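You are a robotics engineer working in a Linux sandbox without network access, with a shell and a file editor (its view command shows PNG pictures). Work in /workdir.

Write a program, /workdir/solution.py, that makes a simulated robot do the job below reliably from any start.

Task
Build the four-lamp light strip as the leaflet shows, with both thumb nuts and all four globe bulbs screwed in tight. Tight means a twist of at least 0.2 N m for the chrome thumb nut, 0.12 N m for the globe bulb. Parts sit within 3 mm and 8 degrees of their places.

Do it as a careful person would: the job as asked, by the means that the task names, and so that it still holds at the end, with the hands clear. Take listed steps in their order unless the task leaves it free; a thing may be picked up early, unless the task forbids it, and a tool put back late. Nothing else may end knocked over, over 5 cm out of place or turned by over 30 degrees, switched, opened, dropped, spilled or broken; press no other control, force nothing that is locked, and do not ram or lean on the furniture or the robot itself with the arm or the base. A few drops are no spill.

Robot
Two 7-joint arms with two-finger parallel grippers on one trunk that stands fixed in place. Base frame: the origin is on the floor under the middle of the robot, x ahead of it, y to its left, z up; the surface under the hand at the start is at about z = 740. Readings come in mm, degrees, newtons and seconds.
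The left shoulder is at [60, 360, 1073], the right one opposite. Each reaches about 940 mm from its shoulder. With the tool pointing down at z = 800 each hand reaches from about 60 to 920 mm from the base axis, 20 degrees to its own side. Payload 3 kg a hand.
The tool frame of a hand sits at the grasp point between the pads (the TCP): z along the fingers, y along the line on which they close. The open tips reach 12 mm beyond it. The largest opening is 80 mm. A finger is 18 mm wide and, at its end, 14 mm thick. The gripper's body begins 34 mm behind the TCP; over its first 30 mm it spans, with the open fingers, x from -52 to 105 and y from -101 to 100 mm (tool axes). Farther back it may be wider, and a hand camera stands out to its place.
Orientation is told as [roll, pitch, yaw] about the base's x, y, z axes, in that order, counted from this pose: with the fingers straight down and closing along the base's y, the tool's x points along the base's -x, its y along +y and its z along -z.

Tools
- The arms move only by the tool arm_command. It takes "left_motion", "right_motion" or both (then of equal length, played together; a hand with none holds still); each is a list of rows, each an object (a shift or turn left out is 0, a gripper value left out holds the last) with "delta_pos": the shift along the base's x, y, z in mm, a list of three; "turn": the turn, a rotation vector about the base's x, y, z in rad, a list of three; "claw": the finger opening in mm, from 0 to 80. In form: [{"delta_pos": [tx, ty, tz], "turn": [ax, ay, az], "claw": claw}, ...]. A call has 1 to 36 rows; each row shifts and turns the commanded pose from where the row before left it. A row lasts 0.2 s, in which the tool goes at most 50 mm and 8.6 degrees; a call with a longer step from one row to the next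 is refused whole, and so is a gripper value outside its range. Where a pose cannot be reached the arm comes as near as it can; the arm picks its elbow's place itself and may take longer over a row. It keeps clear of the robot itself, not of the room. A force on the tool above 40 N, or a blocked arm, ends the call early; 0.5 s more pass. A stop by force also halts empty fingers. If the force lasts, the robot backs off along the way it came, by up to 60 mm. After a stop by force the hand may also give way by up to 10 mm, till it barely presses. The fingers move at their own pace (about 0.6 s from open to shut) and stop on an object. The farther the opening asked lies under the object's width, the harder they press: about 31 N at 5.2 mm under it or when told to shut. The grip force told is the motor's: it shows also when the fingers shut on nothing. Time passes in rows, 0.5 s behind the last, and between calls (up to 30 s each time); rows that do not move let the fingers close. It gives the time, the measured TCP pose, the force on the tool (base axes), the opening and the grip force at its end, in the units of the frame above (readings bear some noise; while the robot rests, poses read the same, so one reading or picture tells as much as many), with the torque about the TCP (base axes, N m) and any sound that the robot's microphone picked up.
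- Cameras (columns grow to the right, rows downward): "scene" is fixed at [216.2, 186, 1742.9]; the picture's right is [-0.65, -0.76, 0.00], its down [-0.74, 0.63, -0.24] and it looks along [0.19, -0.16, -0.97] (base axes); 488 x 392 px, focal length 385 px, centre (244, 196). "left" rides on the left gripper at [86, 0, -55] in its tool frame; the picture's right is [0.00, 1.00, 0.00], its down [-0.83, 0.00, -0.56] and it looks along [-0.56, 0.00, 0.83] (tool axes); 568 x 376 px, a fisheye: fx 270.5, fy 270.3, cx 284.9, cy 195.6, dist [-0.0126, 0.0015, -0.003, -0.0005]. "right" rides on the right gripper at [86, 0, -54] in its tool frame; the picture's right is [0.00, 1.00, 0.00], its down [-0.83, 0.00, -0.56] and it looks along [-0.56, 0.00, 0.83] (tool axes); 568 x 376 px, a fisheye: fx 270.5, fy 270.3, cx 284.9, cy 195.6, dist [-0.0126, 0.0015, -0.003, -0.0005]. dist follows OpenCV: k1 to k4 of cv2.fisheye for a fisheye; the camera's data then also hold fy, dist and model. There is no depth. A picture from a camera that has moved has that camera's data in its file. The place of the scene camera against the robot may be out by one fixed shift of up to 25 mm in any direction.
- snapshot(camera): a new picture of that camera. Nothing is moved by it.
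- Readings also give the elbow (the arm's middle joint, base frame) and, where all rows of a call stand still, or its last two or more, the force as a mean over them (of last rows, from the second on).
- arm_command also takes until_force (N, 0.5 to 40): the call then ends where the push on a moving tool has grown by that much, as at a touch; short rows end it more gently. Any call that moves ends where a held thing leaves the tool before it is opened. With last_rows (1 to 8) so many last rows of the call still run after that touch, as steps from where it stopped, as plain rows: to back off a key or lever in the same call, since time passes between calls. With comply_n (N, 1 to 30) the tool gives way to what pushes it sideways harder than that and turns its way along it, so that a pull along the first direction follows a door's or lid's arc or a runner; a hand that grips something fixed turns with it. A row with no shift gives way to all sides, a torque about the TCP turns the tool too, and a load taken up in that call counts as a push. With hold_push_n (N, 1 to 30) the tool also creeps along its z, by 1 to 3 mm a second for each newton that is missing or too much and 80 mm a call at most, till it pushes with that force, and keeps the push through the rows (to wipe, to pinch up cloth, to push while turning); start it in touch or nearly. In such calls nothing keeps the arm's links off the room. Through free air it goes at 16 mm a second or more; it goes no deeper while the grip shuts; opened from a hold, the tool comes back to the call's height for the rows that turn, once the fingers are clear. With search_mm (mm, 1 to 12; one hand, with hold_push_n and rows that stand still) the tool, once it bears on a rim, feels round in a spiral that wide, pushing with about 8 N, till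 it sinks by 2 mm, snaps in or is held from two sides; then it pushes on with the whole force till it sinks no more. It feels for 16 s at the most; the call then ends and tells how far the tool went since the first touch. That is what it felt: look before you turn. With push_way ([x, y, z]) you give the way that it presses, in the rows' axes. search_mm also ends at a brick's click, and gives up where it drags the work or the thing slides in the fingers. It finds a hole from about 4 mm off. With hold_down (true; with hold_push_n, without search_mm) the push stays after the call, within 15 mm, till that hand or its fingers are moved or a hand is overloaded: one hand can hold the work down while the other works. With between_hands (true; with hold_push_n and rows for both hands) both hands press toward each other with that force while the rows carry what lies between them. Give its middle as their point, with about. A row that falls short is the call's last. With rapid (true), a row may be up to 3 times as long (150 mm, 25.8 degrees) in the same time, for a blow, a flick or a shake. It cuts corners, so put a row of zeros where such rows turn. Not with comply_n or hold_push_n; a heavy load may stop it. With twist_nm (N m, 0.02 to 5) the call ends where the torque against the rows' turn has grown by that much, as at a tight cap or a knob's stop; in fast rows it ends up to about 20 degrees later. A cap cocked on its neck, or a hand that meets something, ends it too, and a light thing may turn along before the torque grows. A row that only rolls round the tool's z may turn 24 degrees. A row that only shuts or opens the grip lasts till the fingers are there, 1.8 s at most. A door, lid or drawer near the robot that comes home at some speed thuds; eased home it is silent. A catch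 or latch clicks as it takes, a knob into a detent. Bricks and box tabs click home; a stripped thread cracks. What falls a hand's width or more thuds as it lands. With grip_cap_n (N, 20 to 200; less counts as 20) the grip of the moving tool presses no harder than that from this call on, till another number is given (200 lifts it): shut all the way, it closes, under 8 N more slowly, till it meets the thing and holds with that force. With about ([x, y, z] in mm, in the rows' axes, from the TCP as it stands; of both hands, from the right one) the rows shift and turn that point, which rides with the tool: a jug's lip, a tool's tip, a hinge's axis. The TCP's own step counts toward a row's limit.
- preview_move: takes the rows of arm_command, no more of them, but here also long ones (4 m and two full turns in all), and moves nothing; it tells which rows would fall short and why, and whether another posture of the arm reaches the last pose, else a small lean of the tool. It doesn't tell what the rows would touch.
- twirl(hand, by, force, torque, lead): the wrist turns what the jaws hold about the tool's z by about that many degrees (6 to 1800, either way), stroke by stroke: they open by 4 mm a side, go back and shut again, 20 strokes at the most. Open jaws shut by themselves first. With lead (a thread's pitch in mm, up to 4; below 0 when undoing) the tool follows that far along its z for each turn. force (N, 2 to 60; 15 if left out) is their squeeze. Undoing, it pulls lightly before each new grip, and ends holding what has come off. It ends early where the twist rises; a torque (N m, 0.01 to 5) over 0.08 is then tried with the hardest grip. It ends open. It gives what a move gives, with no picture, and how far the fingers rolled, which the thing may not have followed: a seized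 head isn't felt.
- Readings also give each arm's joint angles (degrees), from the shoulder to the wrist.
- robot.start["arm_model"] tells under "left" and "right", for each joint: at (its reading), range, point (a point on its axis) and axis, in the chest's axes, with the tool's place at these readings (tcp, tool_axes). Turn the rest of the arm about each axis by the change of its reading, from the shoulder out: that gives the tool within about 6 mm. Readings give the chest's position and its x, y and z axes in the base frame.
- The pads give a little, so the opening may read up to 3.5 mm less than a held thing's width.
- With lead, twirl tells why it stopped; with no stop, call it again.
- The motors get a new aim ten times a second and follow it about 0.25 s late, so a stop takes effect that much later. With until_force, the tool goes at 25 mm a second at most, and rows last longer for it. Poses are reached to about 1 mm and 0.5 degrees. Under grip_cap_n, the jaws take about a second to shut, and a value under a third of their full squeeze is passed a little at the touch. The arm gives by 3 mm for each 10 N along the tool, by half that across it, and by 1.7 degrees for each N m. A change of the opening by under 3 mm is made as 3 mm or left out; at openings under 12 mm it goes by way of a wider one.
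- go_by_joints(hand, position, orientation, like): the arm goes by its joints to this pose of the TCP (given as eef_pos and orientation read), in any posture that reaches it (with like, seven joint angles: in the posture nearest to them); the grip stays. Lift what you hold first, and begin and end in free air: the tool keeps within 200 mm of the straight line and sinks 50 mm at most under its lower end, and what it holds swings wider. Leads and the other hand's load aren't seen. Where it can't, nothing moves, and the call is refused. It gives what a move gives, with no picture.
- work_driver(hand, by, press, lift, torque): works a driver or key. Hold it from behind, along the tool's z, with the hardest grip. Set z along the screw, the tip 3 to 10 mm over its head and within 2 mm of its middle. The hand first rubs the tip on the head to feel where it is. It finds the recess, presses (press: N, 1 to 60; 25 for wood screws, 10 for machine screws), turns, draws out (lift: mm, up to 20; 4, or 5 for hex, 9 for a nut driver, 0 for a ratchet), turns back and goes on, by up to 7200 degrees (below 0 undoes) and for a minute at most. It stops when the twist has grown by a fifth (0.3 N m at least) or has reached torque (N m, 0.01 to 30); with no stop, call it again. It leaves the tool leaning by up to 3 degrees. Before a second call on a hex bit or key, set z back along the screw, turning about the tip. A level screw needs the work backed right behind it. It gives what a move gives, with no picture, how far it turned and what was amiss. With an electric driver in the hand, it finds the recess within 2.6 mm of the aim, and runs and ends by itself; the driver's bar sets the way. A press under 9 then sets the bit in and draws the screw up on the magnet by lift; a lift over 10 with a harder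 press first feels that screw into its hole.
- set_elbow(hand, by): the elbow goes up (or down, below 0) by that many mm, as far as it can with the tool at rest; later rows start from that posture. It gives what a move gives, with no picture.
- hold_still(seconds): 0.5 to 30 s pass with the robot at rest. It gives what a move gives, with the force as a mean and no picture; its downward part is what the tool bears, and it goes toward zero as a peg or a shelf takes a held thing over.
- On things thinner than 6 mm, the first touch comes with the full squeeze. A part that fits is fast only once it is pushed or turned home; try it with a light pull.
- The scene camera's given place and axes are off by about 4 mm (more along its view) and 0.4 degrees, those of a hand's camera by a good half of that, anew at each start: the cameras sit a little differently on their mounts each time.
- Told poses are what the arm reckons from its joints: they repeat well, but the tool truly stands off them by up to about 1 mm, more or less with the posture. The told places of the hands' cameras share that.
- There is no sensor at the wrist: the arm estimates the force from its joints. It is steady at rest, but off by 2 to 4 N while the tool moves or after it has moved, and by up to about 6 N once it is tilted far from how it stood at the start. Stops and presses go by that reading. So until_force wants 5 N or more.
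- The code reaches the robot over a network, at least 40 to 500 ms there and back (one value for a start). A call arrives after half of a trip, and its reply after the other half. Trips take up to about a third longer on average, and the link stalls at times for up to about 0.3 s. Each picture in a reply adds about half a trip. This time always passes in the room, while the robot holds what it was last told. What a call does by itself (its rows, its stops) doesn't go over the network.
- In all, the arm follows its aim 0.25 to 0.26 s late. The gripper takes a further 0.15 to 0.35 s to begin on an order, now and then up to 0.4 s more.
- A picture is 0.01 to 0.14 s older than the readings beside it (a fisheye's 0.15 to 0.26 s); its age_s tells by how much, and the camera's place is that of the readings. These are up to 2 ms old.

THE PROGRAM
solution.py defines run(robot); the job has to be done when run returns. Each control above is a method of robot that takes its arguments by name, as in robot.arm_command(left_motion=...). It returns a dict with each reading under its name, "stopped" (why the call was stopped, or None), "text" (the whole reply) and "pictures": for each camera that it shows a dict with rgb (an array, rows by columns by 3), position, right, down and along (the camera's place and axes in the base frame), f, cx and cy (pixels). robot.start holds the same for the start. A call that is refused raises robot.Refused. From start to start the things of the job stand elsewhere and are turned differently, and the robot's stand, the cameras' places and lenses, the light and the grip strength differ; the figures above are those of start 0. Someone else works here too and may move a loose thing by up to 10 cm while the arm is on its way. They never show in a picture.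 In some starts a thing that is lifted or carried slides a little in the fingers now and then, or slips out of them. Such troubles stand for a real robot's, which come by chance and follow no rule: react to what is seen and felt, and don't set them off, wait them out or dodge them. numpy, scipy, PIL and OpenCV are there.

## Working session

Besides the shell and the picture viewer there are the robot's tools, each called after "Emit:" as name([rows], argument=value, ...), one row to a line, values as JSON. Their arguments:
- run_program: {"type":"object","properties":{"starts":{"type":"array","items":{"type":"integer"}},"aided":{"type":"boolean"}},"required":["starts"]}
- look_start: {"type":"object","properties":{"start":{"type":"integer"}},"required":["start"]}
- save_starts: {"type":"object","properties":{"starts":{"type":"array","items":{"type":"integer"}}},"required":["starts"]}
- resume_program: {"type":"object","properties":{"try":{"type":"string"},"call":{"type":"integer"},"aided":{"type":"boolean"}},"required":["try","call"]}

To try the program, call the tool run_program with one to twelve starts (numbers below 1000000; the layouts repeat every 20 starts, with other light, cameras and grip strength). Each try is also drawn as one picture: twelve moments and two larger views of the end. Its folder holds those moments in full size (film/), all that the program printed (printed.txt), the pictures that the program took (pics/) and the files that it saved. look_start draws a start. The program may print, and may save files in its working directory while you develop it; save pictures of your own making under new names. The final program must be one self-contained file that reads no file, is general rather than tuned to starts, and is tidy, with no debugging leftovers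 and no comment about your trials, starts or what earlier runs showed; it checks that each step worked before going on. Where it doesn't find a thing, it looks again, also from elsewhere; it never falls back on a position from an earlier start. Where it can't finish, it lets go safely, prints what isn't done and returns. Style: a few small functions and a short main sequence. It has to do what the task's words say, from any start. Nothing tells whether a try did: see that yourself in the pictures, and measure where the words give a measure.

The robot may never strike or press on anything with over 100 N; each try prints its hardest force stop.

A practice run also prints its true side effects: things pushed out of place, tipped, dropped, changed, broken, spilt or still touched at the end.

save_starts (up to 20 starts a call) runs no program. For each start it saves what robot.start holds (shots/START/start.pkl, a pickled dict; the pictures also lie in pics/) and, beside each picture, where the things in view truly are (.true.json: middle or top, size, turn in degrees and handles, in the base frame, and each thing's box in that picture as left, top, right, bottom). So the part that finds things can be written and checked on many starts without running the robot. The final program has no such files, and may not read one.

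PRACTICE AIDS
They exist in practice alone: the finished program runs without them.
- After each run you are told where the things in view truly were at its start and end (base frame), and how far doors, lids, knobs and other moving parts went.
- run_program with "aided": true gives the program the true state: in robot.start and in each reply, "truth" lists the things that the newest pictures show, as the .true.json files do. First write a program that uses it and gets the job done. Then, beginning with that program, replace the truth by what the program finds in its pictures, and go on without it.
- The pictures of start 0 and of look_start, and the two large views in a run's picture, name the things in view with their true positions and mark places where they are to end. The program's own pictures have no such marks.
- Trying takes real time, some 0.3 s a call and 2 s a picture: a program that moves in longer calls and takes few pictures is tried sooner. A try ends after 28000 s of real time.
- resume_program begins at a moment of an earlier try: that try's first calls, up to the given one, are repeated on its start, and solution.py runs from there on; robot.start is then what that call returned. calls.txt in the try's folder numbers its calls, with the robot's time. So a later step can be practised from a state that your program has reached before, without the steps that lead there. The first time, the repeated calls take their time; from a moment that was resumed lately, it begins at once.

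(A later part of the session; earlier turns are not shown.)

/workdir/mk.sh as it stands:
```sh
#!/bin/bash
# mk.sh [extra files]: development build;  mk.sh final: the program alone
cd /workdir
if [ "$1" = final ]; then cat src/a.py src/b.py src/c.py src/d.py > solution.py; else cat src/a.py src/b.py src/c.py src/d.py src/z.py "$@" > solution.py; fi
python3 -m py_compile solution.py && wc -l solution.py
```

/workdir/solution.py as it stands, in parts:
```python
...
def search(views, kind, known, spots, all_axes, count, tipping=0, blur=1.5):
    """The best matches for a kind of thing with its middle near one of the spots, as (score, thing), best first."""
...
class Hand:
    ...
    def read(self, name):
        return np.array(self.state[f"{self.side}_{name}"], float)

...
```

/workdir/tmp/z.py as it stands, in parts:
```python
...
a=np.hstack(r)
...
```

```bash
cd /workdir && cat src/c.py
```

```text
# ---------------------------------------------------------------- the arm

ELBOW_IN = [0, 15, 38, 124, -12, 44, 30]  # joint angles from which the hand also gets close to the shoulder


class Slipped(Exception):
    """The held part, which is the argument, has left the fingers."""


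class Hand:
    """One hand. pos and angles (yaw, pitch, roll) are its commanded pose; the yaw is counted without wrapping."""

    def __init__(self, robot, side):
        self.robot, self.side, self.state = robot, side, robot.start
        self.pos, self.angles = self.read("eef_pos"), self.read("orientation")[::-1]

    def read(self, name):
        return np.array(self.state[f"{self.side}_{name}"], float)

    @property
    def tool(self):
        return Thing(None, self.read("eef_pos"), turned(*self.read("orientation")[::-1]) @ DOWN)

    def send(self, rows, **guard):
        self.state = self.robot.arm_command(**{f"{self.side}_motion": rows}, **guard)
        return not self.state["stopped"] and "out of reach" not in self.state["text"]

    def rows(self, pos, angles, pace, turn=7):
        count = int(max(1, np.ceil(np.linalg.norm(pos - self.pos) / pace),
                        np.ceil(np.linalg.norm(angles - self.angles) / turn)))
        axes = [turned(*a) for a in np.linspace(self.angles, angles, count + 1)]
        return [{"delta_pos": ((pos - self.pos) / count).tolist(),
                 "turn": Rotation.from_matrix(after @ before.T).as_rotvec().tolist()}
                for before, after in zip(axes, axes[1:])]

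    def move(self, pos, angles=None, pace=30, claw=None, rest=0, **guard):
        """Goes straight to a pose at pace mm a row. Tells whether it got there without being stopped."""
        pos, angles = np.array(pos, float), self.angles if angles is None else np.array(angles, float)
        rows = self.rows(pos, angles, pace) + [{}] * rest
        if claw is not None:
            rows[0]["claw"] = float(claw)
        wrist = self.read("joint angles")[6]
        if all(self.send(rows[i:i + 36], **guard) for i in range(0, len(rows), 36)):
            self.pos, self.angles = pos, angles
            if np.linalg.norm(self.read("eef_pos") - pos) > 6:  # the arm fell short, unreported
                self.trust_readings(1)
            return True
        if guard:
            self.pos[2] = self.read("eef_pos")[2]  # guarded moves go straight down
        else:
            self.angles = self.angles + [self.read("joint angles")[6] - wrist, 0, 0]
            self.trust_readings(1)
        return False

    def trust_readings(self, share):
        """Draws the commanded pose that we reckon with toward the measured one."""
        self.pos = self.pos + share * (self.read("eef_pos") - self.pos)
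        self.angles = self.angles + share * wrap(self.read("orientation")[::-1] - self.angles)

    def grip(self, opening):
        """Drives the fingers to an opening, and again if a jolt has halted them."""
        for _ in range(3):
            if self.send([{"claw": float(opening)}]):
                break
            self.trust_readings(1)

    def turn_exactly(self, yaw):
        """Sets the yaw finely. The wrist leaves out small steps, so it goes there by a detour."""
        for _ in range(4):
            miss = wrap(yaw - self.read("orientation")[2])
            if abs(miss) < 0.12:
                break
            angles = self.angles + [miss, 0, 0]
            self.move(self.pos, angles + [2, 0, 0])
            self.move(self.pos, angles, rest=1)

    def wobble_down(self, depth):
        """Sinks slowly while swaying to all sides, so that rims that meet slip past each other."""
        beats = np.arange(2 * int(depth) + 1)
        sway = 1.2 * np.sin(beats * np.pi / 2) * np.exp(1j * beats * np.pi / 5)
        steps = np.diff(np.c_[sway.real, sway.imag, -beats / 2], axis=0)
        if self.send([{"delta_pos": step.tolist()} for step in steps], until_force=14):
            self.pos = self.pos + steps.sum(0)
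        else:
            self.pos = self.read("eef_pos")

    def twirl(self, thread):
        """Screws on for a while. Tells how far the fingers rolled, and whether the twist was reached."""
        wrist = self.read("joint angles")[6]
        self.state = self.robot.twirl(hand=self.side, by=1800, force=15, torque=thread.torque, lead=thread.lead)
        self.angles = self.angles + [self.read("joint angles")[6] - wrist, 0, 0]
        self.trust_readings(1)
        return self.state["fingers rolled"], "torque asked for" in self.state["text"]

    def reaches(self, pos, angles):
        """Whether the arm gets from here to a pose, with some turn of the wrist to spare."""
        rows = self.rows(pos, angles + [8 * np.sign(angles[0] + 100), 0, 0], 100, 30)
        return "every row is in reach" in self.robot.preview_move(**{f"{self.side}_motion": rows})["text"]


class Bench:
    """The working hand and all that is known of the things. grasp is the held part's place in the tool's frame."""

    def __init__(self, robot):
        self.robot, self.hand = robot, Hand(robot, "left")
        self.mount = Thing(None, np.zeros(3))
        self.things, self.fixtures, self.loose, self.overviews = [], [], [], []
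        self.pan = self.board = self.cover_spot = self.held = self.grasp = self.width = None
        self.spare_spot = np.full(3, np.inf)
        self.board_z = TABLE_Z + BOARD_THICKNESS

    def others(self, *things):
        return [other for other in self.things if other not in things]

    def hold(self, part):
        """Notes a part as gripped. The jaws have centred it, and squared all but a globe."""
        tool, height = self.hand.tool, BULB.grip if part.kind is BULB else part.kind.height / 2
        axes = tool.seeing(part).axes
        if part.kind is not BULB:
            square = axes[:, 2] * ([1, 0, 1] if abs(axes[1, 2]) < 0.7 else [0, 1, 0])
            axes = Rotation.align_vectors([square], [axes[:, 2]])[0].as_matrix() @ axes
        self.grasp = Thing(part.kind, tool.local(part.world(height * UP)) * [1, 0, 1] - height * axes[:, 2], axes)
        self.held, self.width = part, self.hand.read("opening")

    def move(self, *pose, **how):
        """Moves the hand, and the held part with it."""
        arrived = self.hand.move(*pose, **how)
        if self.held:
            carried = self.hand.tool.carrying(self.grasp)
            self.held.pos, self.held.axes = carried.pos, carried.axes
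            if self.hand.read("opening") < self.width - 6 or "left the tool" in self.hand.state["text"]:
                part, self.held = self.held, None
                part.pos[2] = self.board_z
                raise Slipped(part)
        if not arrived and "until_force" not in how:
            raise Failure("the arm was stopped on its way")
        return arrived

    def lower(self, z):
        """Goes down to a height, but no farther than to a touch."""
        return self.move([*self.hand.pos[:2], z], pace=3, until_force=7)

    def look(self):
        """A picture; the hand has to be at rest."""
        picture = self.robot.snapshot(camera="left")["pictures"]["left"]
        return View(picture, self.hand.tool, float(self.hand.read("opening")), self.mount)

    def look_closely(self):
        """A picture, with everything that rests on the board brought in line with it."""
        view = self.look()
        follow(view, self.others(self.held), self.things)
        return view

    def clearance(self, pos, angles, opening, *parts, with_held=False):
        """The room between the hand at a pose and everything but some parts."""
        tool, things = Thing(None, pos, turned(*angles) @ DOWN), self.others(*parts) + self.fixtures
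        things += [self.board] if pos[2] < self.board_z + 12 else []
        points = np.vstack([np.empty((0, 3))] + [thing.world(thing.kind.skin) for thing in things])
        points = points[np.linalg.norm(points - pos, axis=1) < 280]
        gaps = [gap(solid, tool.local(points)) for solid in hand_solids(opening)]
        if with_held and self.held:
            local = tool.carrying(self.grasp).local(points)
            gaps += [gap(solid, local) - 4 for solid in self.held.kind.solids]
        return np.concatenate(gaps).min(initial=100)

    def travel(self, pos, angles, claw=None):
        """Goes up, across and down to a pose, no higher than the things on the way call for, and comes to rest."""
        hand, pos = self.hand, np.array(pos, float)
        opening = max(claw or 0, hand.read("opening"))
        count = 2 + int(np.linalg.norm(pos - hand.pos) / 15 + np.linalg.norm(angles - hand.angles) / 10)
        path = list(zip(np.linspace(hand.pos, pos, count), np.linspace(hand.angles, angles, count)))
        z = max(hand.pos[2], pos[2])
        while any(self.clearance([*p[:2], z], a, opening, self.held, with_held=True) < 11 for p, a in path):
            z += 4
        if z > hand.pos[2] + 1:
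            self.move([*hand.pos[:2], z], pace=10 if self.held else 30)
        pace = 20 if self.held else 40
        if z > pos[2] + 1:
            self.move([*pos[:2], z], angles, pace, claw)
            self.move(pos, pace=pace / 2, rest=3)
        else:
            self.move(pos, angles, pace, claw, rest=3)
        hand.trust_readings(1 if np.linalg.norm(hand.read("eef_pos") - hand.pos) > 1.2 else 0.4)

    def unwind(self):
        """Swings the elbow back if it has wound outward, or round toward the ends of the shoulder's joints."""
        hand, (first, _, third, *_) = self.hand, self.hand.read("joint angles")
        if abs(first) > 75 or not 5 < third < 75:
            self.travel(self.pan.pos + [60, 0, 200], np.zeros(3))
            with suppress(self.robot.Refused):
                hand.state = self.robot.go_by_joints(hand=hand.side, position=hand.pos.tolist(),
                                                     orientation=[0, 0, 0], like=ELBOW_IN)
                hand.trust_readings(1)

    def look_from(self, pos, yaw, pitch):
        """A picture from a pose, or from as near to it as the arm reaches."""
        pos, angles = np.array(pos, float), np.array([yaw, pitch, 0.0])
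        for _ in range(5):
            if self.hand.reaches(pos, angles):
                break
            pos[:2] += ([450, 100] - pos[:2]) / 6
        self.travel(pos, angles, 80)
        return self.look()
```

```bash
cd /workdir && cat src/d.py
```

```text
# ---------------------------------------------------------------- finding the parts

SURE = 0.38  # the match that counts as having found a thing


def survey(bench):
    """Finds the whole kit and calibrates the camera on it."""
    views = bench.overviews
    for viewpoints in ([(520, 0, 360, 22), (480, 200, 240, 15), (480, -100, 240, 15)],
                       [(420, 100, 400, 15), (560, 250, 300, 25), (560, -150, 300, 25)]):
        views[:] = [bench.look_from([x, y, TABLE_Z + z], 0, pitch) for x, y, z, pitch in viewpoints]
        found = []
        for kind, count in KIT.items():
            spots = lattice([500, 0, bench.board_z + kind.height / 2], [280, 450, 0], 2.5 + kind.radius / 80)
            matches = search(views[1:2] if kind.radius > 100 else views, kind, found, spots, postures(kind), count)
            found += [thing for score, thing in matches if score > SURE]
        if len(found) == sum(KIT.values()):
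            break
    else:
        raise Failure("some parts of the kit can't be seen")
    bench.things, bench.pan, bench.loose = found, found[0], found[1:]
    level = np.median([thing.pos[2] for thing in found])
    for thing in found:
        thing.pos[2], thing.axes = level, turned(thing.yaw)
    views = views + [bench.look_from(bench.pan.pos + [x, 0, z], yaw, pitch) for x, z, yaw, pitch in (
        (15, 150, 0, 25), (-85, 130, 0, -15), (0, 130, 0, 0), (0, 130, -90, 0), (0, 150, -180, 0))]
    calibrate(views, found, bench.mount, (6, 5, 4, 3, 2, 1.5, 1, 1))
    bench.board_z, side = bench.pan.pos[2], bench.pan.local(nearest(found, NUT, bench.pan.pos).pos)[1]
    bench.board = Thing(BOARD, bench.pan.pos, turned(bench.pan.yaw + 180 * (side < 0)))
    bench.cover_spot = Thing(COVER, found[1].pos, found[1].axes)
    bench.fixtures = [Thing(PEG, spacer.pos) for spacer in found if spacer.kind is SPACER]
    bench.fixtures += [Thing(RACK, (bulb.pos + nearest(bench.others(bulb), BULB, bulb.pos).pos) / 2, bench.pan.axes)
                       for bulb in found if bulb.kind is BULB]


def nearest(things, kind, point):
    return min((thing for thing in things if thing.kind is kind), key=lambda t: np.linalg.norm(t.pos - point))


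def find_again(bench, part):
    """Looks for a part that has moved or fallen, in ever wider circles. A faint match counts if it is seen twice."""
    kind, glimpses = part.kind, []
    around = np.r_[part.middle[:2], bench.board_z + 15 + kind.height / 2]
    for span, height, yaws in ((130, 130, (0, 0, -90)), (200, 190, (-45, -135, -180)), (420, 300, (0, 0, -90))):
        middle = np.clip(around, [370, -220, 0], [520, 500, np.inf])
        views = [bench.look_from([*(middle + turned(yaw) @ [40, side * height / 2, 0])[:2], bench.board_z + height],
                                 yaw, 15) for yaw, side in zip(yaws, (1, -1, 0))]
        spots = lattice(around, [span, span, 32], 4 + kind.radius / 80)
        spots = spots[bench.board.local(spots)[:, 1] > LEAFLET_Y - kind.radius]
        score, match = search_anyhow(views, kind, bench.others(part), spots)
        twice = any(np.linalg.norm(match.middle - glimpse) < 8 for glimpse in glimpses)
        glimpses.append(match.middle)
        if score > SURE - 0.13 * twice:
            part.pos, part.axes = match.pos, match.axes
            if kind is BULB:
                inspect_bulb(bench, part)
            elif not part.fallen and np.radians(part.tilt) * kind.radius < 4:
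                settle(bench, part)
            return
    raise Failure(f"a {kind.name} is lost")


def inspect_bulb(bench, bulb):
    """Finds out which way a bulb points: from the height of its globe, or by looking under it from three sides."""
    above, others = np.r_[bulb.grasp_point[:2], bench.board_z + 130], bench.others(bulb)
    views = [bench.look_from(above + turned(yaw) @ [-85, 0, 0], yaw, 0) for yaw in (-90, -25, 40)]
    globe = Thing(GLOBE, bulb.grasp_point - BULB.grip * UP)
    refine(views, globe, others, [3, 3, 3, 0, 0, 0])
    stands = abs(globe.pos[2] - bench.board_z) < 2.5
    bulb.axes = LEVEL if stands else bulb_axes(views, globe, others + bench.fixtures)
    bulb.pos = globe.pos + BULB.grip * (UP - bulb.axes[:, 2])


def settle(bench, part):
    """Puts an upright part level, and on the board or the table if it is that near to one."""
    part.pos, part.axes = part.middle - part.kind.height / 2 * UP, turned(part.yaw)
    for ground in (bench.board_z, bench.board_z - BOARD_THICKNESS):
        if abs(part.pos[2] - ground) < 2.5:
            part.pos[2] = ground


def measure(bench, view, part):
    """Measures a resting part in a close picture. Tells whether it is there."""
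    others, turns = bench.others(part), part.kind.period or part.fallen
    seen = Thing(part.kind, part.pos, part.axes)
    refine([view], seen, others, [1, 1, 0, 0, 0, 3 * bool(turns)])
    if evidence([view], seen, others)[0] < SURE + 0.1:
        snap(view, seen, others, [10, 10, 0], (0, -4, 4, -8, 8) if turns else (0,))
        refine([view], seen, others, [2, 2, 0, 0, 0, 3 * bool(turns)])
    if evidence([view], seen, others)[0] < SURE - (0.14 if part.fallen else 0.08):
        return False
    part.pos, part.axes = seen.pos, seen.axes
    return True


def gone(bench, view, part):
    """Whether a picture shows plainly that a part has left its place."""
    others = bench.others(part)
    match, share = evidence([view], part, others)
    return share > 0.8 and match < 0.2 and not measure(bench, view, Thing(part.kind, part.pos, part.axes))


# ---------------------------------------------------------------- picking and placing

NUDGES = [(0, 0), (0, 0), (0.7, 0), (-0.7, 0), (0, 0.7), (0, -0.7), (1.1, 1.1), (-1.1, -1.1), (1.1, -1.1),
          (-1.1, 1.1), (2, 0), (-2, 0), (0, 2), (0, -2)]


def wrist_allows(pose):
    return -190 < pose[1][0] < 80


def handiest(bench, poses, part):
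    """The index of the hand pose (pos, angles, opening) in reach with the best room for the hand and the wrist."""
    def merit(i):
        room, yaw = bench.clearance(*poses[i], part), poses[i][1][0]
        if part.fallen and not bench.held:
            return min(room, 2) - i / 50
        swing = abs(yaw - bench.hand.angles[0]) * bool(bench.held and part.kind.period)
        return min(room, 5) + min(room, 12) / 10 - abs(yaw) / 120 - swing / 50
    for i in sorted(range(len(poses)), key=merit, reverse=True):
        if wrist_allows(poses[i]) and bench.hand.reaches(poses[i][0] + 10 * UP, poses[i][1]):
            return i
    raise Failure(f"a {part.kind.name} is out of reach")


def grasp_poses(bench, part):
    """The ways to take a part: from above, but a bulb that was laid out for it from behind its globe."""
    kind = part.kind
    if not part.fallen:
        yaws = [wrap(part.yaw + 70, 180) - 70] if kind is COVER else range(-180, 46, 15)
        return [(part.grasp_point, np.array([yaw, 0.0, 0.0]), min(80, kind.width + 18)) for yaw in yaws]
    heading, heights = np.degrees(np.arctan2(part.axes[1, 2], part.axes[0, 2])), part.world(kind.skin)[:, 2]
    if kind is BULB and np.linalg.norm(part.middle - bench.spare_spot) < 70 and abs(heading) < 45:
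        return [(part.grasp_point, np.array([heading, 57, 0]), kind.width + 18)]
    ways = [(turn, part.grasp_point, kind.width + 14) for turn in (180, 0)]  # best with its top toward the camera
    if kind is not BULB and 70 < part.tilt < 110:
        ways += [(turn, point, kind.width + 14) for point in (part.middle, part.pos) for turn in (180, 0)]
        ways += [(turn, part.middle, kind.height + 12) for turn in (90, -90)]
    lowest = [-np.inf, -np.inf, max(heights.min() + 13.5, heights.max() - 25)]
    return [(np.maximum(point, lowest) + turned(heading) @ [0, aside, lift],
             np.array([wrap(heading + turn + 100) - 100, 0, 0]), opening)
            for lift in (0, 3) for turn, point, opening in ways for aside in (0, 4, -4)]


def first_to_take(bench, part):
    """The part itself if the fingers have room round it, or else a neighbour in their way (bulbs last: they roll)."""
    poses = list(filter(wrist_allows, grasp_poses(bench, part)))
    near = sorted((other for other in bench.loose if other is not part and other.kind is not COVER),
                  key=lambda other: np.linalg.norm(other.middle - part.middle))[:5]
    groups = [group for size in (1, 2, 3) for group in combinations(near, size)]
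    for moved in [(part,), *sorted(groups, key=lambda group: sum(other.kind is BULB for other in group))]:
        if any(bench.clearance(*pose, part, *moved) > 0.5 for pose in poses):
            return moved[0]
    return part


def still_there(bench, view, part):
    """Measures a part in a picture, and looks for it and for any other loose part that has left its place."""
    missing = [] if measure(bench, view, part) else [part]
    missing += [other for other in bench.loose if other is not part and gone(bench, view, other)]
    for other in missing:
        find_again(bench, other)
    return not missing


def pick(bench, part):
    """Takes a part, looking twice on the way down. Tells whether it is in the fingers."""
    hand, kind, poses = bench.hand, part.kind, grasp_poses(bench, part)
    pos, angles, opening = poses[handiest(bench, poses, part)]
    top, offset = part.world(kind.skin)[:, 2].max(), pos - part.middle
    bench.travel([*pos[:2], top + 65], angles, opening)
    if not still_there(bench, bench.look_closely(), part):
        return False
    bench.move([*(part.middle + offset)[:2], top + 24], pace=10, rest=3)
    if not still_there(bench, bench.look(), part):
        return False
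    bench.move([*(part.middle + offset)[:2], hand.pos[2]], squared(hand.angles, part))
    if not bench.lower(pos[2]):
        bench.move(hand.pos + 1.5 * UP)
    if hand.pos[2] < pos[2] + 10:
        hand.grip(0)
        if hand.read("opening") > min(kind.width, kind.height) - 6:
            bench.hold(part)
            return True
        hand.grip(opening)
    else:  # something stands under a fingertip: another turn of the hand is tried next
        bench.fixtures += [Thing(PEG, hand.tool.world([0, side * (opening / 2 + 7), 26])) for side in (1, -1)]
    find_again(bench, part)
    return False


def squared(angles, part):
    """The hand's angles, turned a little so that its pads lie flat on a part that calls for that."""
    way = part.axes[:, 2] if part.fallen else part.axes[:, 0]
    off = wrap(np.degrees(np.arctan2(way[1], way[0])) - angles[0], 90)
    return angles + [off * (part.fallen or part.kind is COVER), 0, 0]


def measure_grasp(bench, view, bumped):
    """Measures how the held part sits in the fingers: it may have slid down or aside, or tipped between the pads."""
    kind, others, frame = bench.held.kind, bench.others(bench.held), turned(bench.hand.angles[0])
    slides = kind is COVER or (bumped and kind is not NUT)  # chrome shows too little of its outline for this
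    tips, spin = slides and kind is not BULB, 3 * bool(kind.period)
    known = view.tool.carrying(bench.grasp)
    refine([view], known, others, [0.3, 0.5, 3, 0.3, 2 if tips else 0.3, spin], frame)
    guesses = [view.tool.carrying(Thing(None, 9 * UP, turned(0, tip)).carrying(bench.grasp))
               for tip in (np.arange(-10, 11, 2.5) if tips else [0])]
    for guess in guesses:
        snap(view, guess, others, [6 * slides, 0, 11], frame=frame)
        refine([view], guess, others, [2 if slides else 0.3, 0.5, 3, 0.3, 2 if tips else 0.3, spin], frame)
    trust = 0.04 if bumped and slides else 0.1
    seen = max([known, *guesses], key=lambda guess: evidence([view], guess, others)[0] + trust * (guess is known))
    if kind is BULB and bumped:
        follow_cap(view, seen)
    bench.grasp = view.tool.seeing(seen)


def seat_of(bench, step, along, view=None):
    """Where a part is let into the strip (a screwed one goes deeper later), measured anew if a picture is given."""
    spot = bench.pan.world([along, 0, 0])
    guide = bench.pan if step.guide is PAN else nearest(bench.things, HOLDER, spot)
    seen = Thing(step.guide, guide.pos, guide.axes)
    if view:
        refine([view], seen, [bench.held] if step.guide is SOCKET else bench.others(guide), [0.5, 0.5, 0, 0, 0, 0])
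    spot = seen.world([along * (step.guide is PAN), 0, 0])
    height = step.foot + (step.thread.depth if step.thread else 0)
    return Thing(step.kind, [*spot[:2], bench.board_z + height], bench.pan.axes)


def sight_holder(bench, along):
    """Measures where a lampholder stands, for it has play in its pocket."""
    holder = nearest(bench.things, HOLDER, bench.pan.world([along, 0, 0]))
    bench.travel(holder.pos + 100 * UP, np.zeros(3))
    view, socket = bench.look_closely(), Thing(SOCKET, holder.pos)
    snap(view, socket, [], [3, 3, 0])
    refine([view], socket, [], [1, 1, 0, 0, 0, 0])
    holder.pos = socket.pos


def hand_pose(bench, pos, axes):
    """The pose of the hand that gives the held part a place."""
    tool_axes = axes @ bench.grasp.axes.T
    yaw, pitch, roll = Rotation.from_matrix(tool_axes @ DOWN).as_euler("xyz", degrees=True)[::-1]
    return pos - tool_axes @ bench.grasp.pos, np.array([wrap(yaw + 70) - 70, pitch, roll])


def askew(bench):
    """Whether the held part is too far out of line with the fingers to be set in."""
    return 180 - bench.grasp.tilt > (32 if bench.held.kind is BULB else 16)


def insert(bench, step, along):
    """Sets the held part on its seat, trying round the aim if it catches on a rim. Tells whether it went in."""
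    hand, part, seat = bench.hand, bench.held, seat_of(bench, step, along)
    hover = (bench.board_z + step.entry - seat.pos[2] + (40 if part.kind is BULB else 16)) * UP
    turns = [turned(turn) for turn in range(0, 360, part.kind.period or 15)]
    poses = [(*hand_pose(bench, seat.pos, turn @ seat.axes), part.kind.width + 11) for turn in turns]
    choice = handiest(bench, poses, part)
    bench.travel(poses[choice][0] + hover, poses[choice][1])
    for bumps, nudge in enumerate(NUDGES):
        view = bench.look_closely()
        measure_grasp(bench, view, bumps > 0)
        if askew(bench):
            break
        seat = seat_of(bench, step, along, view)
        pos, angles = hand_pose(bench, seat.pos + [*nudge, 0], turns[choice] @ seat.axes)
        bench.move(pos + hover, angles, pace=6, rest=1)
        if part.kind is COVER:
            hand.turn_exactly(angles[0])
            if bench.lower(pos[2] + 28):
                hand.wobble_down(16)
        for _ in range(2):
            bench.lower(pos[2] - 2.5)
            if hand.read("eef_pos")[2] < pos[2] + 2:
                return True
        bench.move([*hand.pos[:2], pos[2] + hover[2]], pace=8, rest=3)
    return False


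def let_go(bench):
    """Opens the fingers a little if they grip, and draws the hand up."""
    bench.held = None
    if bench.hand.read("finger_force") > 5:
        bench.hand.grip(min(80, bench.hand.read("opening") + 11))
    bench.move(bench.hand.pos + 55 * UP, pace=12, rest=3)


def pose_to_set_down(bench, spot, angles):
    """Where the hand puts the held part down on a spot, as gently as its bulk allows."""
    tool = Thing(None, [0, 0, 0], turned(*angles) @ DOWN)
    part = tool.carrying(bench.grasp)
    hand_low = min(tool.world(skin(solid, 200))[:, 2].min() for solid in hand_solids(0))
    bearing = GLOBE if part.kind is BULB else part.kind  # a bulb's neck gives way till the globe lies
    return spot - np.r_[part.middle[:2], min(part.world(bearing.skin)[:, 2].min() + 1, hand_low - 2)]


def free_spot(bench, angles):
    """A bare place on the table, beside the kit, where the hand can put the held part down at these angles."""
    view = bench.overviews[1]
    clutter = np.abs(view.softened(1.5))
    spots = lattice([430, 440, bench.board_z - BOARD_THICKNESS], [60, 180, 0], 20)

    def demerit(spot):
        remote = abs(spot[0] - 410) > 20 or spot[1] > 580
        return view.sample(clutter, lattice(spot + [60, 0, 0], [140, 135, 0], 5)).mean() + remote
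    for spot in sorted(spots, key=demerit):
        pos = pose_to_set_down(bench, spot, angles)
        if bench.clearance(pos, angles, 40, bench.held) > 20 and bench.hand.reaches(pos, angles):
            return spot
    raise Failure(f"there is no room to put a {bench.held.kind.name} down")


def angles_to_set_down(bench):
    """The hand's angles that tip a fallen part upright, or else lay it out to be taken the right way round.

    The hand tips with its fingers toward the robot, which keeps the forearm high.
    """
    kind, (ahead, aside, down) = bench.held.kind, bench.grasp.axes[:, 2]
    bearing, held_at = np.degrees(np.arctan2(aside, ahead)), bench.grasp.local(np.zeros(3))[2]
    if kind is BULB:
        return np.array([wrap(bearing - 90) - 85, 0, 0] if askew(bench) else [0, 57, 0.0])
    if (abs(bearing) < 30 and held_at > kind.grip - 4) or down > 0.9:
        return np.array([15, np.clip(np.degrees(np.arccos(-down)) - kind.lean, 0, 72), 0])
    return np.array([bearing / 2 - 80, 0, 0])


def set_aside(bench):
    """Puts the held part down to be taken anew: the cover where it first lay, any other on a free spot."""
    part = bench.held
    if part.kind is COVER:
        turn = part.yaw - wrap(part.yaw - bench.cover_spot.yaw, COVER.period)
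        pos, angles = hand_pose(bench, bench.cover_spot.pos - UP, turned(turn))
    else:
        angles = angles_to_set_down(bench)
        bench.spare_spot = free_spot(bench, angles)
        pos = pose_to_set_down(bench, bench.spare_spot, angles)
    bench.travel(pos + 30 * UP, angles)
    bench.lower(pos[2])
    let_go(bench)
    find_again(bench, part)


def seated(part, seat):
    off = wrap(part.yaw - seat.yaw, part.kind.period) if part.kind.period else 0
    return np.linalg.norm(part.pos - seat.pos) < 2.8 and part.tilt < 8 and abs(off) < 6


def bring(bench, part, step, along):
    """One try at bringing a part to its seat. Afterwards its place is known, wherever it has got to."""
    bench.unwind()
    if step.guide is not PAN:
        sight_holder(bench, along)
    if not pick(bench, first_to_take(bench, part)):
        return
    if bench.held is not part or askew(bench) or not insert(bench, step, along):
        set_aside(bench)
    elif step.thread:
        part.pos, part.axes = seat_of(bench, step, along).pos, LEVEL
    else:
        let_go(bench)
        part.pos[2], part.axes = bench.board_z + step.foot, turned(part.yaw)
        if not (measure(bench, bench.look_closely(), part) and seated(part, seat_of(bench, step, along))):
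            find_again(bench, part)


def place(bench, step, along):
    """Puts a part on its seat, finding it again whenever it is moved, slips or falls."""
    part = nearest(bench.loose, step.kind, seat_of(bench, step, along).pos)
    for _ in range(12):
        try:
            bring(bench, part, step, along)
        except Slipped as slip:
            find_again(bench, *slip.args)
        if seated(part, seat_of(bench, step, along)):
            bench.loose.remove(part)
            return part
    raise Failure(f"a {part.kind.name} doesn't go into its place")


# ---------------------------------------------------------------- screwing

def nip_up(hand):
    """Turns a nut on with the hardest grip. Tells whether the pads rode over its corners, which takes 0.3 N m."""
    hand.grip(0)
    openings = []
    for _ in range(14):
        hand.move(hand.pos, hand.angles - [8, 0, 0])
        openings.append(hand.read("opening"))
    hand.grip(NUT.width + 13)
    return np.ptp(openings[-6:]) > 0.7


def screw_in(bench, part, thread):
    """Screws a seated part down until it has made its turns and is tight."""
    hand, upright = bench.hand, np.array([-60.0, 0, 0])
    in_line = np.linalg.norm(hand.read("eef_pos") - part.grasp_point) < 3.5 and np.hypot(*hand.angles[1:]) < 3
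    if not (bench.held and in_line):
        let_go(bench)
        bench.travel(part.grasp_point + 50 * UP, upright, part.kind.width + 14)
        if not bench.lower(part.grasp_point[2]):
            raise Failure(f"the fingers can't get round a {part.kind.name}")
    bench.held, start, share = None, part.pos, 0
    for _ in range(7):
        rolled, twisted = hand.twirl(thread)
        share += rolled / 360 * thread.lead / thread.depth
        part.pos = start - min(share, 1) * thread.depth * UP
        bench.move(part.grasp_point, upright if part.kind is NUT else hand.angles * [1, 0, 0])
        if twisted and share > 0.9 and (part.kind is not NUT or nip_up(hand)):
            let_go(bench)
            return
    raise Failure(f"a {part.kind.name} doesn't come tight")


# ---------------------------------------------------------------- the job

def clear_away(bench):
    """Puts down what is held, and lifts the hand clear of the work."""
    try:
        if bench.held in bench.loose:
            set_aside(bench)
        let_go(bench)
    except (Failure, Slipped):
        bench.hand.grip(min(80, bench.hand.read("opening") + 11))
    bench.hand.move([*bench.hand.pos[:2], bench.board_z + 260])


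def run(robot):
    bench, to_do = Bench(robot), [(step, along) for step in STEPS for along in step.places]
    try:
        Hand(robot, "right").move([320, -580, TABLE_Z + 340])
        survey(bench)
        while to_do:
            step, along = to_do[0]
            part = place(bench, step, along)
            if step.thread:
                screw_in(bench, part, step.thread)
            to_do.pop(0)
    except (Failure, robot.Refused) as trouble:
        print(f"Stopped: {trouble}. Not fitted:", ", ".join(step.kind.name for step, _ in to_do))
    clear_away(bench)
```

```bash
cd /workdir && sed -n 90,116p runs/047_start16/log.txt | cut -c1-330; grep -c "passed its limit" runs/046_start*/log.txt runs/047_start*/log.txt; grep "handiest" runs/047_start0/log.txt | cut -c1-200 | head -12
```

```text
 195.5 look 24 [ 484.3 -107.5  848.2] [  0.   -0.1 -45.3] cmd [ 484.77 -107.61  847.4 ] [-45.28  -0.19   0.03]
 195.5   follow back pan [484.65  49.74 751.08] yaw 89.89 tilt 0.0
 195.5   measure True lampholder [ 484.37 -107.63  755.08] yaw 89.80 tilt 0.0 [0.68 0.81] TRUE [485.0, -108.0, 779.0] foot 756.0 yaw -90.0 tilt 0
 195.5 DONE lampholder -157.5 real 46s
 195.5   joints [ 17.5  36.8  32.3 107.9 -27.8  43.2  20. ] 
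 195.5   handiest 15 (array([333.02, 220.19, 790.08]), array([45.,  0.,  0.]), 41) 14.0
 201.3 look 25 [332.3 219.4 862.2] [ 0.  -0.2 45. ] cmd [332.3 219.4 862.2] [45.  -0.2  0. ]
 201.3   follow back pan [483.97  49.07 751.08] yaw 89.82 tilt 0.0
 201.3   measure True lampholder [332.64 219.45 751.08] yaw -0.10 tilt 0.0 [0.67 1.  ] TRUE [333.0, 220.0, 775.0] foot 752.0 yaw -90.0 tilt 0
 204.1 look 26 [332.8 219.9 820. ] [ 0.  -0.2 44.9] cmd [332.64 219.45 820.28] [45.  -0.2  0. ]
 204.1   measure True lampholder [332.83 219.68 751.08] yaw -0.40 tilt 0.0 [0.67 1.  ] TRUE [333.0, 220.0, 775.0] foot 752.0 yaw -90.0 tilt 0
 208.0   lower 790.1 True [333.4 219.9 790.6] F [-0.2 -0.1  0.9] 
 209.2   hold 22.0 [ 0.63 -0.   39.62]
 209.2   handiest 2 (array([484.83, 206.22, 794.7 ]), array([-44.89,  -0.2 ,   0.  ]), 34) 12.6
 215.9 look 27 [485.1 206.8 818. ] [  0.   -0.1 -44.6] cmd [484.94 206.45 817.82] [-44.77  -0.16   0.  ]
 215.9   follow back pan [484.3   49.56 751.08] yaw 89.88 tilt 0.0
 215.9   grasp [ 0.58  0.01 39.64] axis [ -0.19   0.   -57.3 ] lampholder [484.75 207.16 778.36] yaw -89.38 tilt 0.1 [0.57 0.83] TRUE [485.0, 207.0, 802.0] foot 780.0 yaw -180.0 tilt 0
 215.9   seat lampholder [484.68 206.96 755.08] yaw 89.88 tilt 0.0
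 220.1   lower 792.2 False [485.3 207.2 794.7] F [-0.1  1.4  1.1] stopped in row 9 (left hand): the force on the tool passed its limit at 40 N (the readings are from after the 
 220.1   inserted True
 223.6 look 28 [485.2 207.2 849.8] [  0.1  -0.1 -45.4] cmd [484.99 206.64 849.7 ] [-45.34  -0.19   0.  ]
 223.6   follow back pan [484.51  49.62 751.08] yaw 89.91 tilt 0.0
 223.6   measure True lampholder [484.83 207.68 755.08] yaw -90.15 tilt 0.0 [0.69 0.81] TRUE [485.0, 207.0, 779.0] foot 756.0 yaw 180.0 tilt 0
 223.6 DONE lampholder 157.5 real 50s
 223.6   joints [-21.6  11.6  38.7 146.4 -17.1  25.4 -13.4] 
 223.6   handiest 12 (array([332.57,  14.98, 769.08]), array([0., 0., 0.]), 34) 13.9
 228.0 look 29 [332.3  15.4 836. ] [ 0.2  0.1 -0.1] cmd [332.46  15.15 835.96] [-0.04  0.04  0.08]
runs/046_start100/log.txt:0
runs/046_start101/log.txt:0
runs/046_start102/log.txt:0
runs/046_start103/log.txt:0
runs/046_start104/log.txt:0
runs/046_start105/log.txt:0
runs/046_start106/log.txt:0
runs/046_start107/log.txt:0
runs/046_start108/log.txt:0
runs/046_start109/log.txt:0
runs/047_start0/log.txt:0
runs/047_start13/log.txt:0
runs/047_start16/log.txt:1
runs/047_start19/log.txt:0
runs/047_start3/log.txt:0
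runs/047_start8/log.txt:0
  65.2   handiest 10 (array([333.08, -55.36, 789.71]), array([-30.,   0.,   0.]), 41) 13.8
  84.3   handiest 0 (array([485.3 ,  -3.22, 793.8 ]), array([-29.61,  -0.1 ,   0.  ]), 34) 17.6
  98.7   handiest 10 (array([333.19, 154.52, 789.71]), array([-30.,   0.,   0.]), 41) 13.5
 110.5   handiest 3 (array([484.84, 102.13, 794.2 ]), array([-29.61,   0.1 ,  -0.  ]), 34) 18.4
 123.8   handiest 9 (array([ 333.4 , -120.51,  789.71]), array([-45.,   0.,   0.]), 41) 13.9
 141.5   handiest 7 (array([ 357.55, -137.71,  789.71]), array([-75.,   0.,   0.]), 41) 3.7
 177.1   handiest 3 (array([ 484.72, -107.53,  793.9 ]), array([-76.84,   0.1 ,   0.  ]), 34) 20.2
 190.0   handiest 15 (array([333.21, 219.58, 789.71]), array([45.,  0.,  0.]), 41) 14.0
 204.5   handiest 3 (array([485.23, 206.81, 794.3 ]), array([-45.,   0.,   0.]), 34) 12.9
 218.4   handiest 12 (array([333.44,  14.98, 768.71]), array([0., 0., 0.]), 34) 13.7
 229.9   handiest 15 (array([484.76, -54.95, 773.  ]), array([-44.73,  -0.1 ,  -0.  ]), 27) 6.9
 244.7   handiest 12 (array([333.18,  84.61, 768.71]), array([0., 0., 0.]), 34) 14.0
```

```bash
cd /workdir && cp src_046/d.py src/d.py && diff -r src src_046; ./mk.sh final && awk 'length>120' solution.py | wc -l && python3 - <<'E'
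import ast,re,collections
src=open('solution.py').read()
t=ast.parse(src)
defs=set()
for n in ast.walk(t):
    if isinstance(n,(ast.FunctionDef,ast.ClassDef)): defs.add(n.name)
    if isinstance(n,ast.Name) and isinstance(n.ctx,ast.Store): defs.add(n.id)
    if isinstance(n,ast.Attribute) and isinstance(n.ctx,ast.Store): defs.add(n.attr)
    if isinstance(n,ast.alias): defs.add(n.asname or n.name)
loads=collections.Counter()
for n in ast.walk(t):
    if isinstance(n,ast.Name) and isinstance(n.ctx,ast.Load): loads[n.id]+=1
    if isinstance(n,ast.Attribute) and isinstance(n.ctx,ast.Load): loads[n.attr]+=1
print('unused:',[d for d in defs if not loads[d]])
# unused locals / args per function
for f in ast.walk(t):
    if isinstance(f,ast.FunctionDef):
        st={n.id for n in ast.walk(f) if isinstance(n,ast.Name) and isinstance(n.ctx,ast.Store)}|{a.arg for a in f.args.args}
        ld={n.id for n in ast.walk(f) if isinstance(n,ast.Name) and isinstance(n.ctx,ast.Load)}
        u=st-ld-{'_','self'}
        if u: print(f.name,u)
print('longest:',sorted(((f.end_lineno-f.lineno+1,f.name) for f in ast.walk(t) if isinstance(f,ast.FunctionDef)),reverse=True)[:8])
print([l for l in src.splitlines() if re.search(r'truth|open\(|print|pickle|debug|trial|start \d',l)])
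E
```

```text
1144 solution.py
0
unused: ['__init__', 'run', '_']
longest: [(28, 'survey'), (26, 'insert'), (24, 'pick'), (22, 'search'), (21, 'find_again'), (19, 'screw_in'), (18, 'travel'), (18, 'outline')]
['        print(f"Stopped: {trouble}. Not fitted:", ", ".join(step.kind.name for step, _ in to_do))']
```

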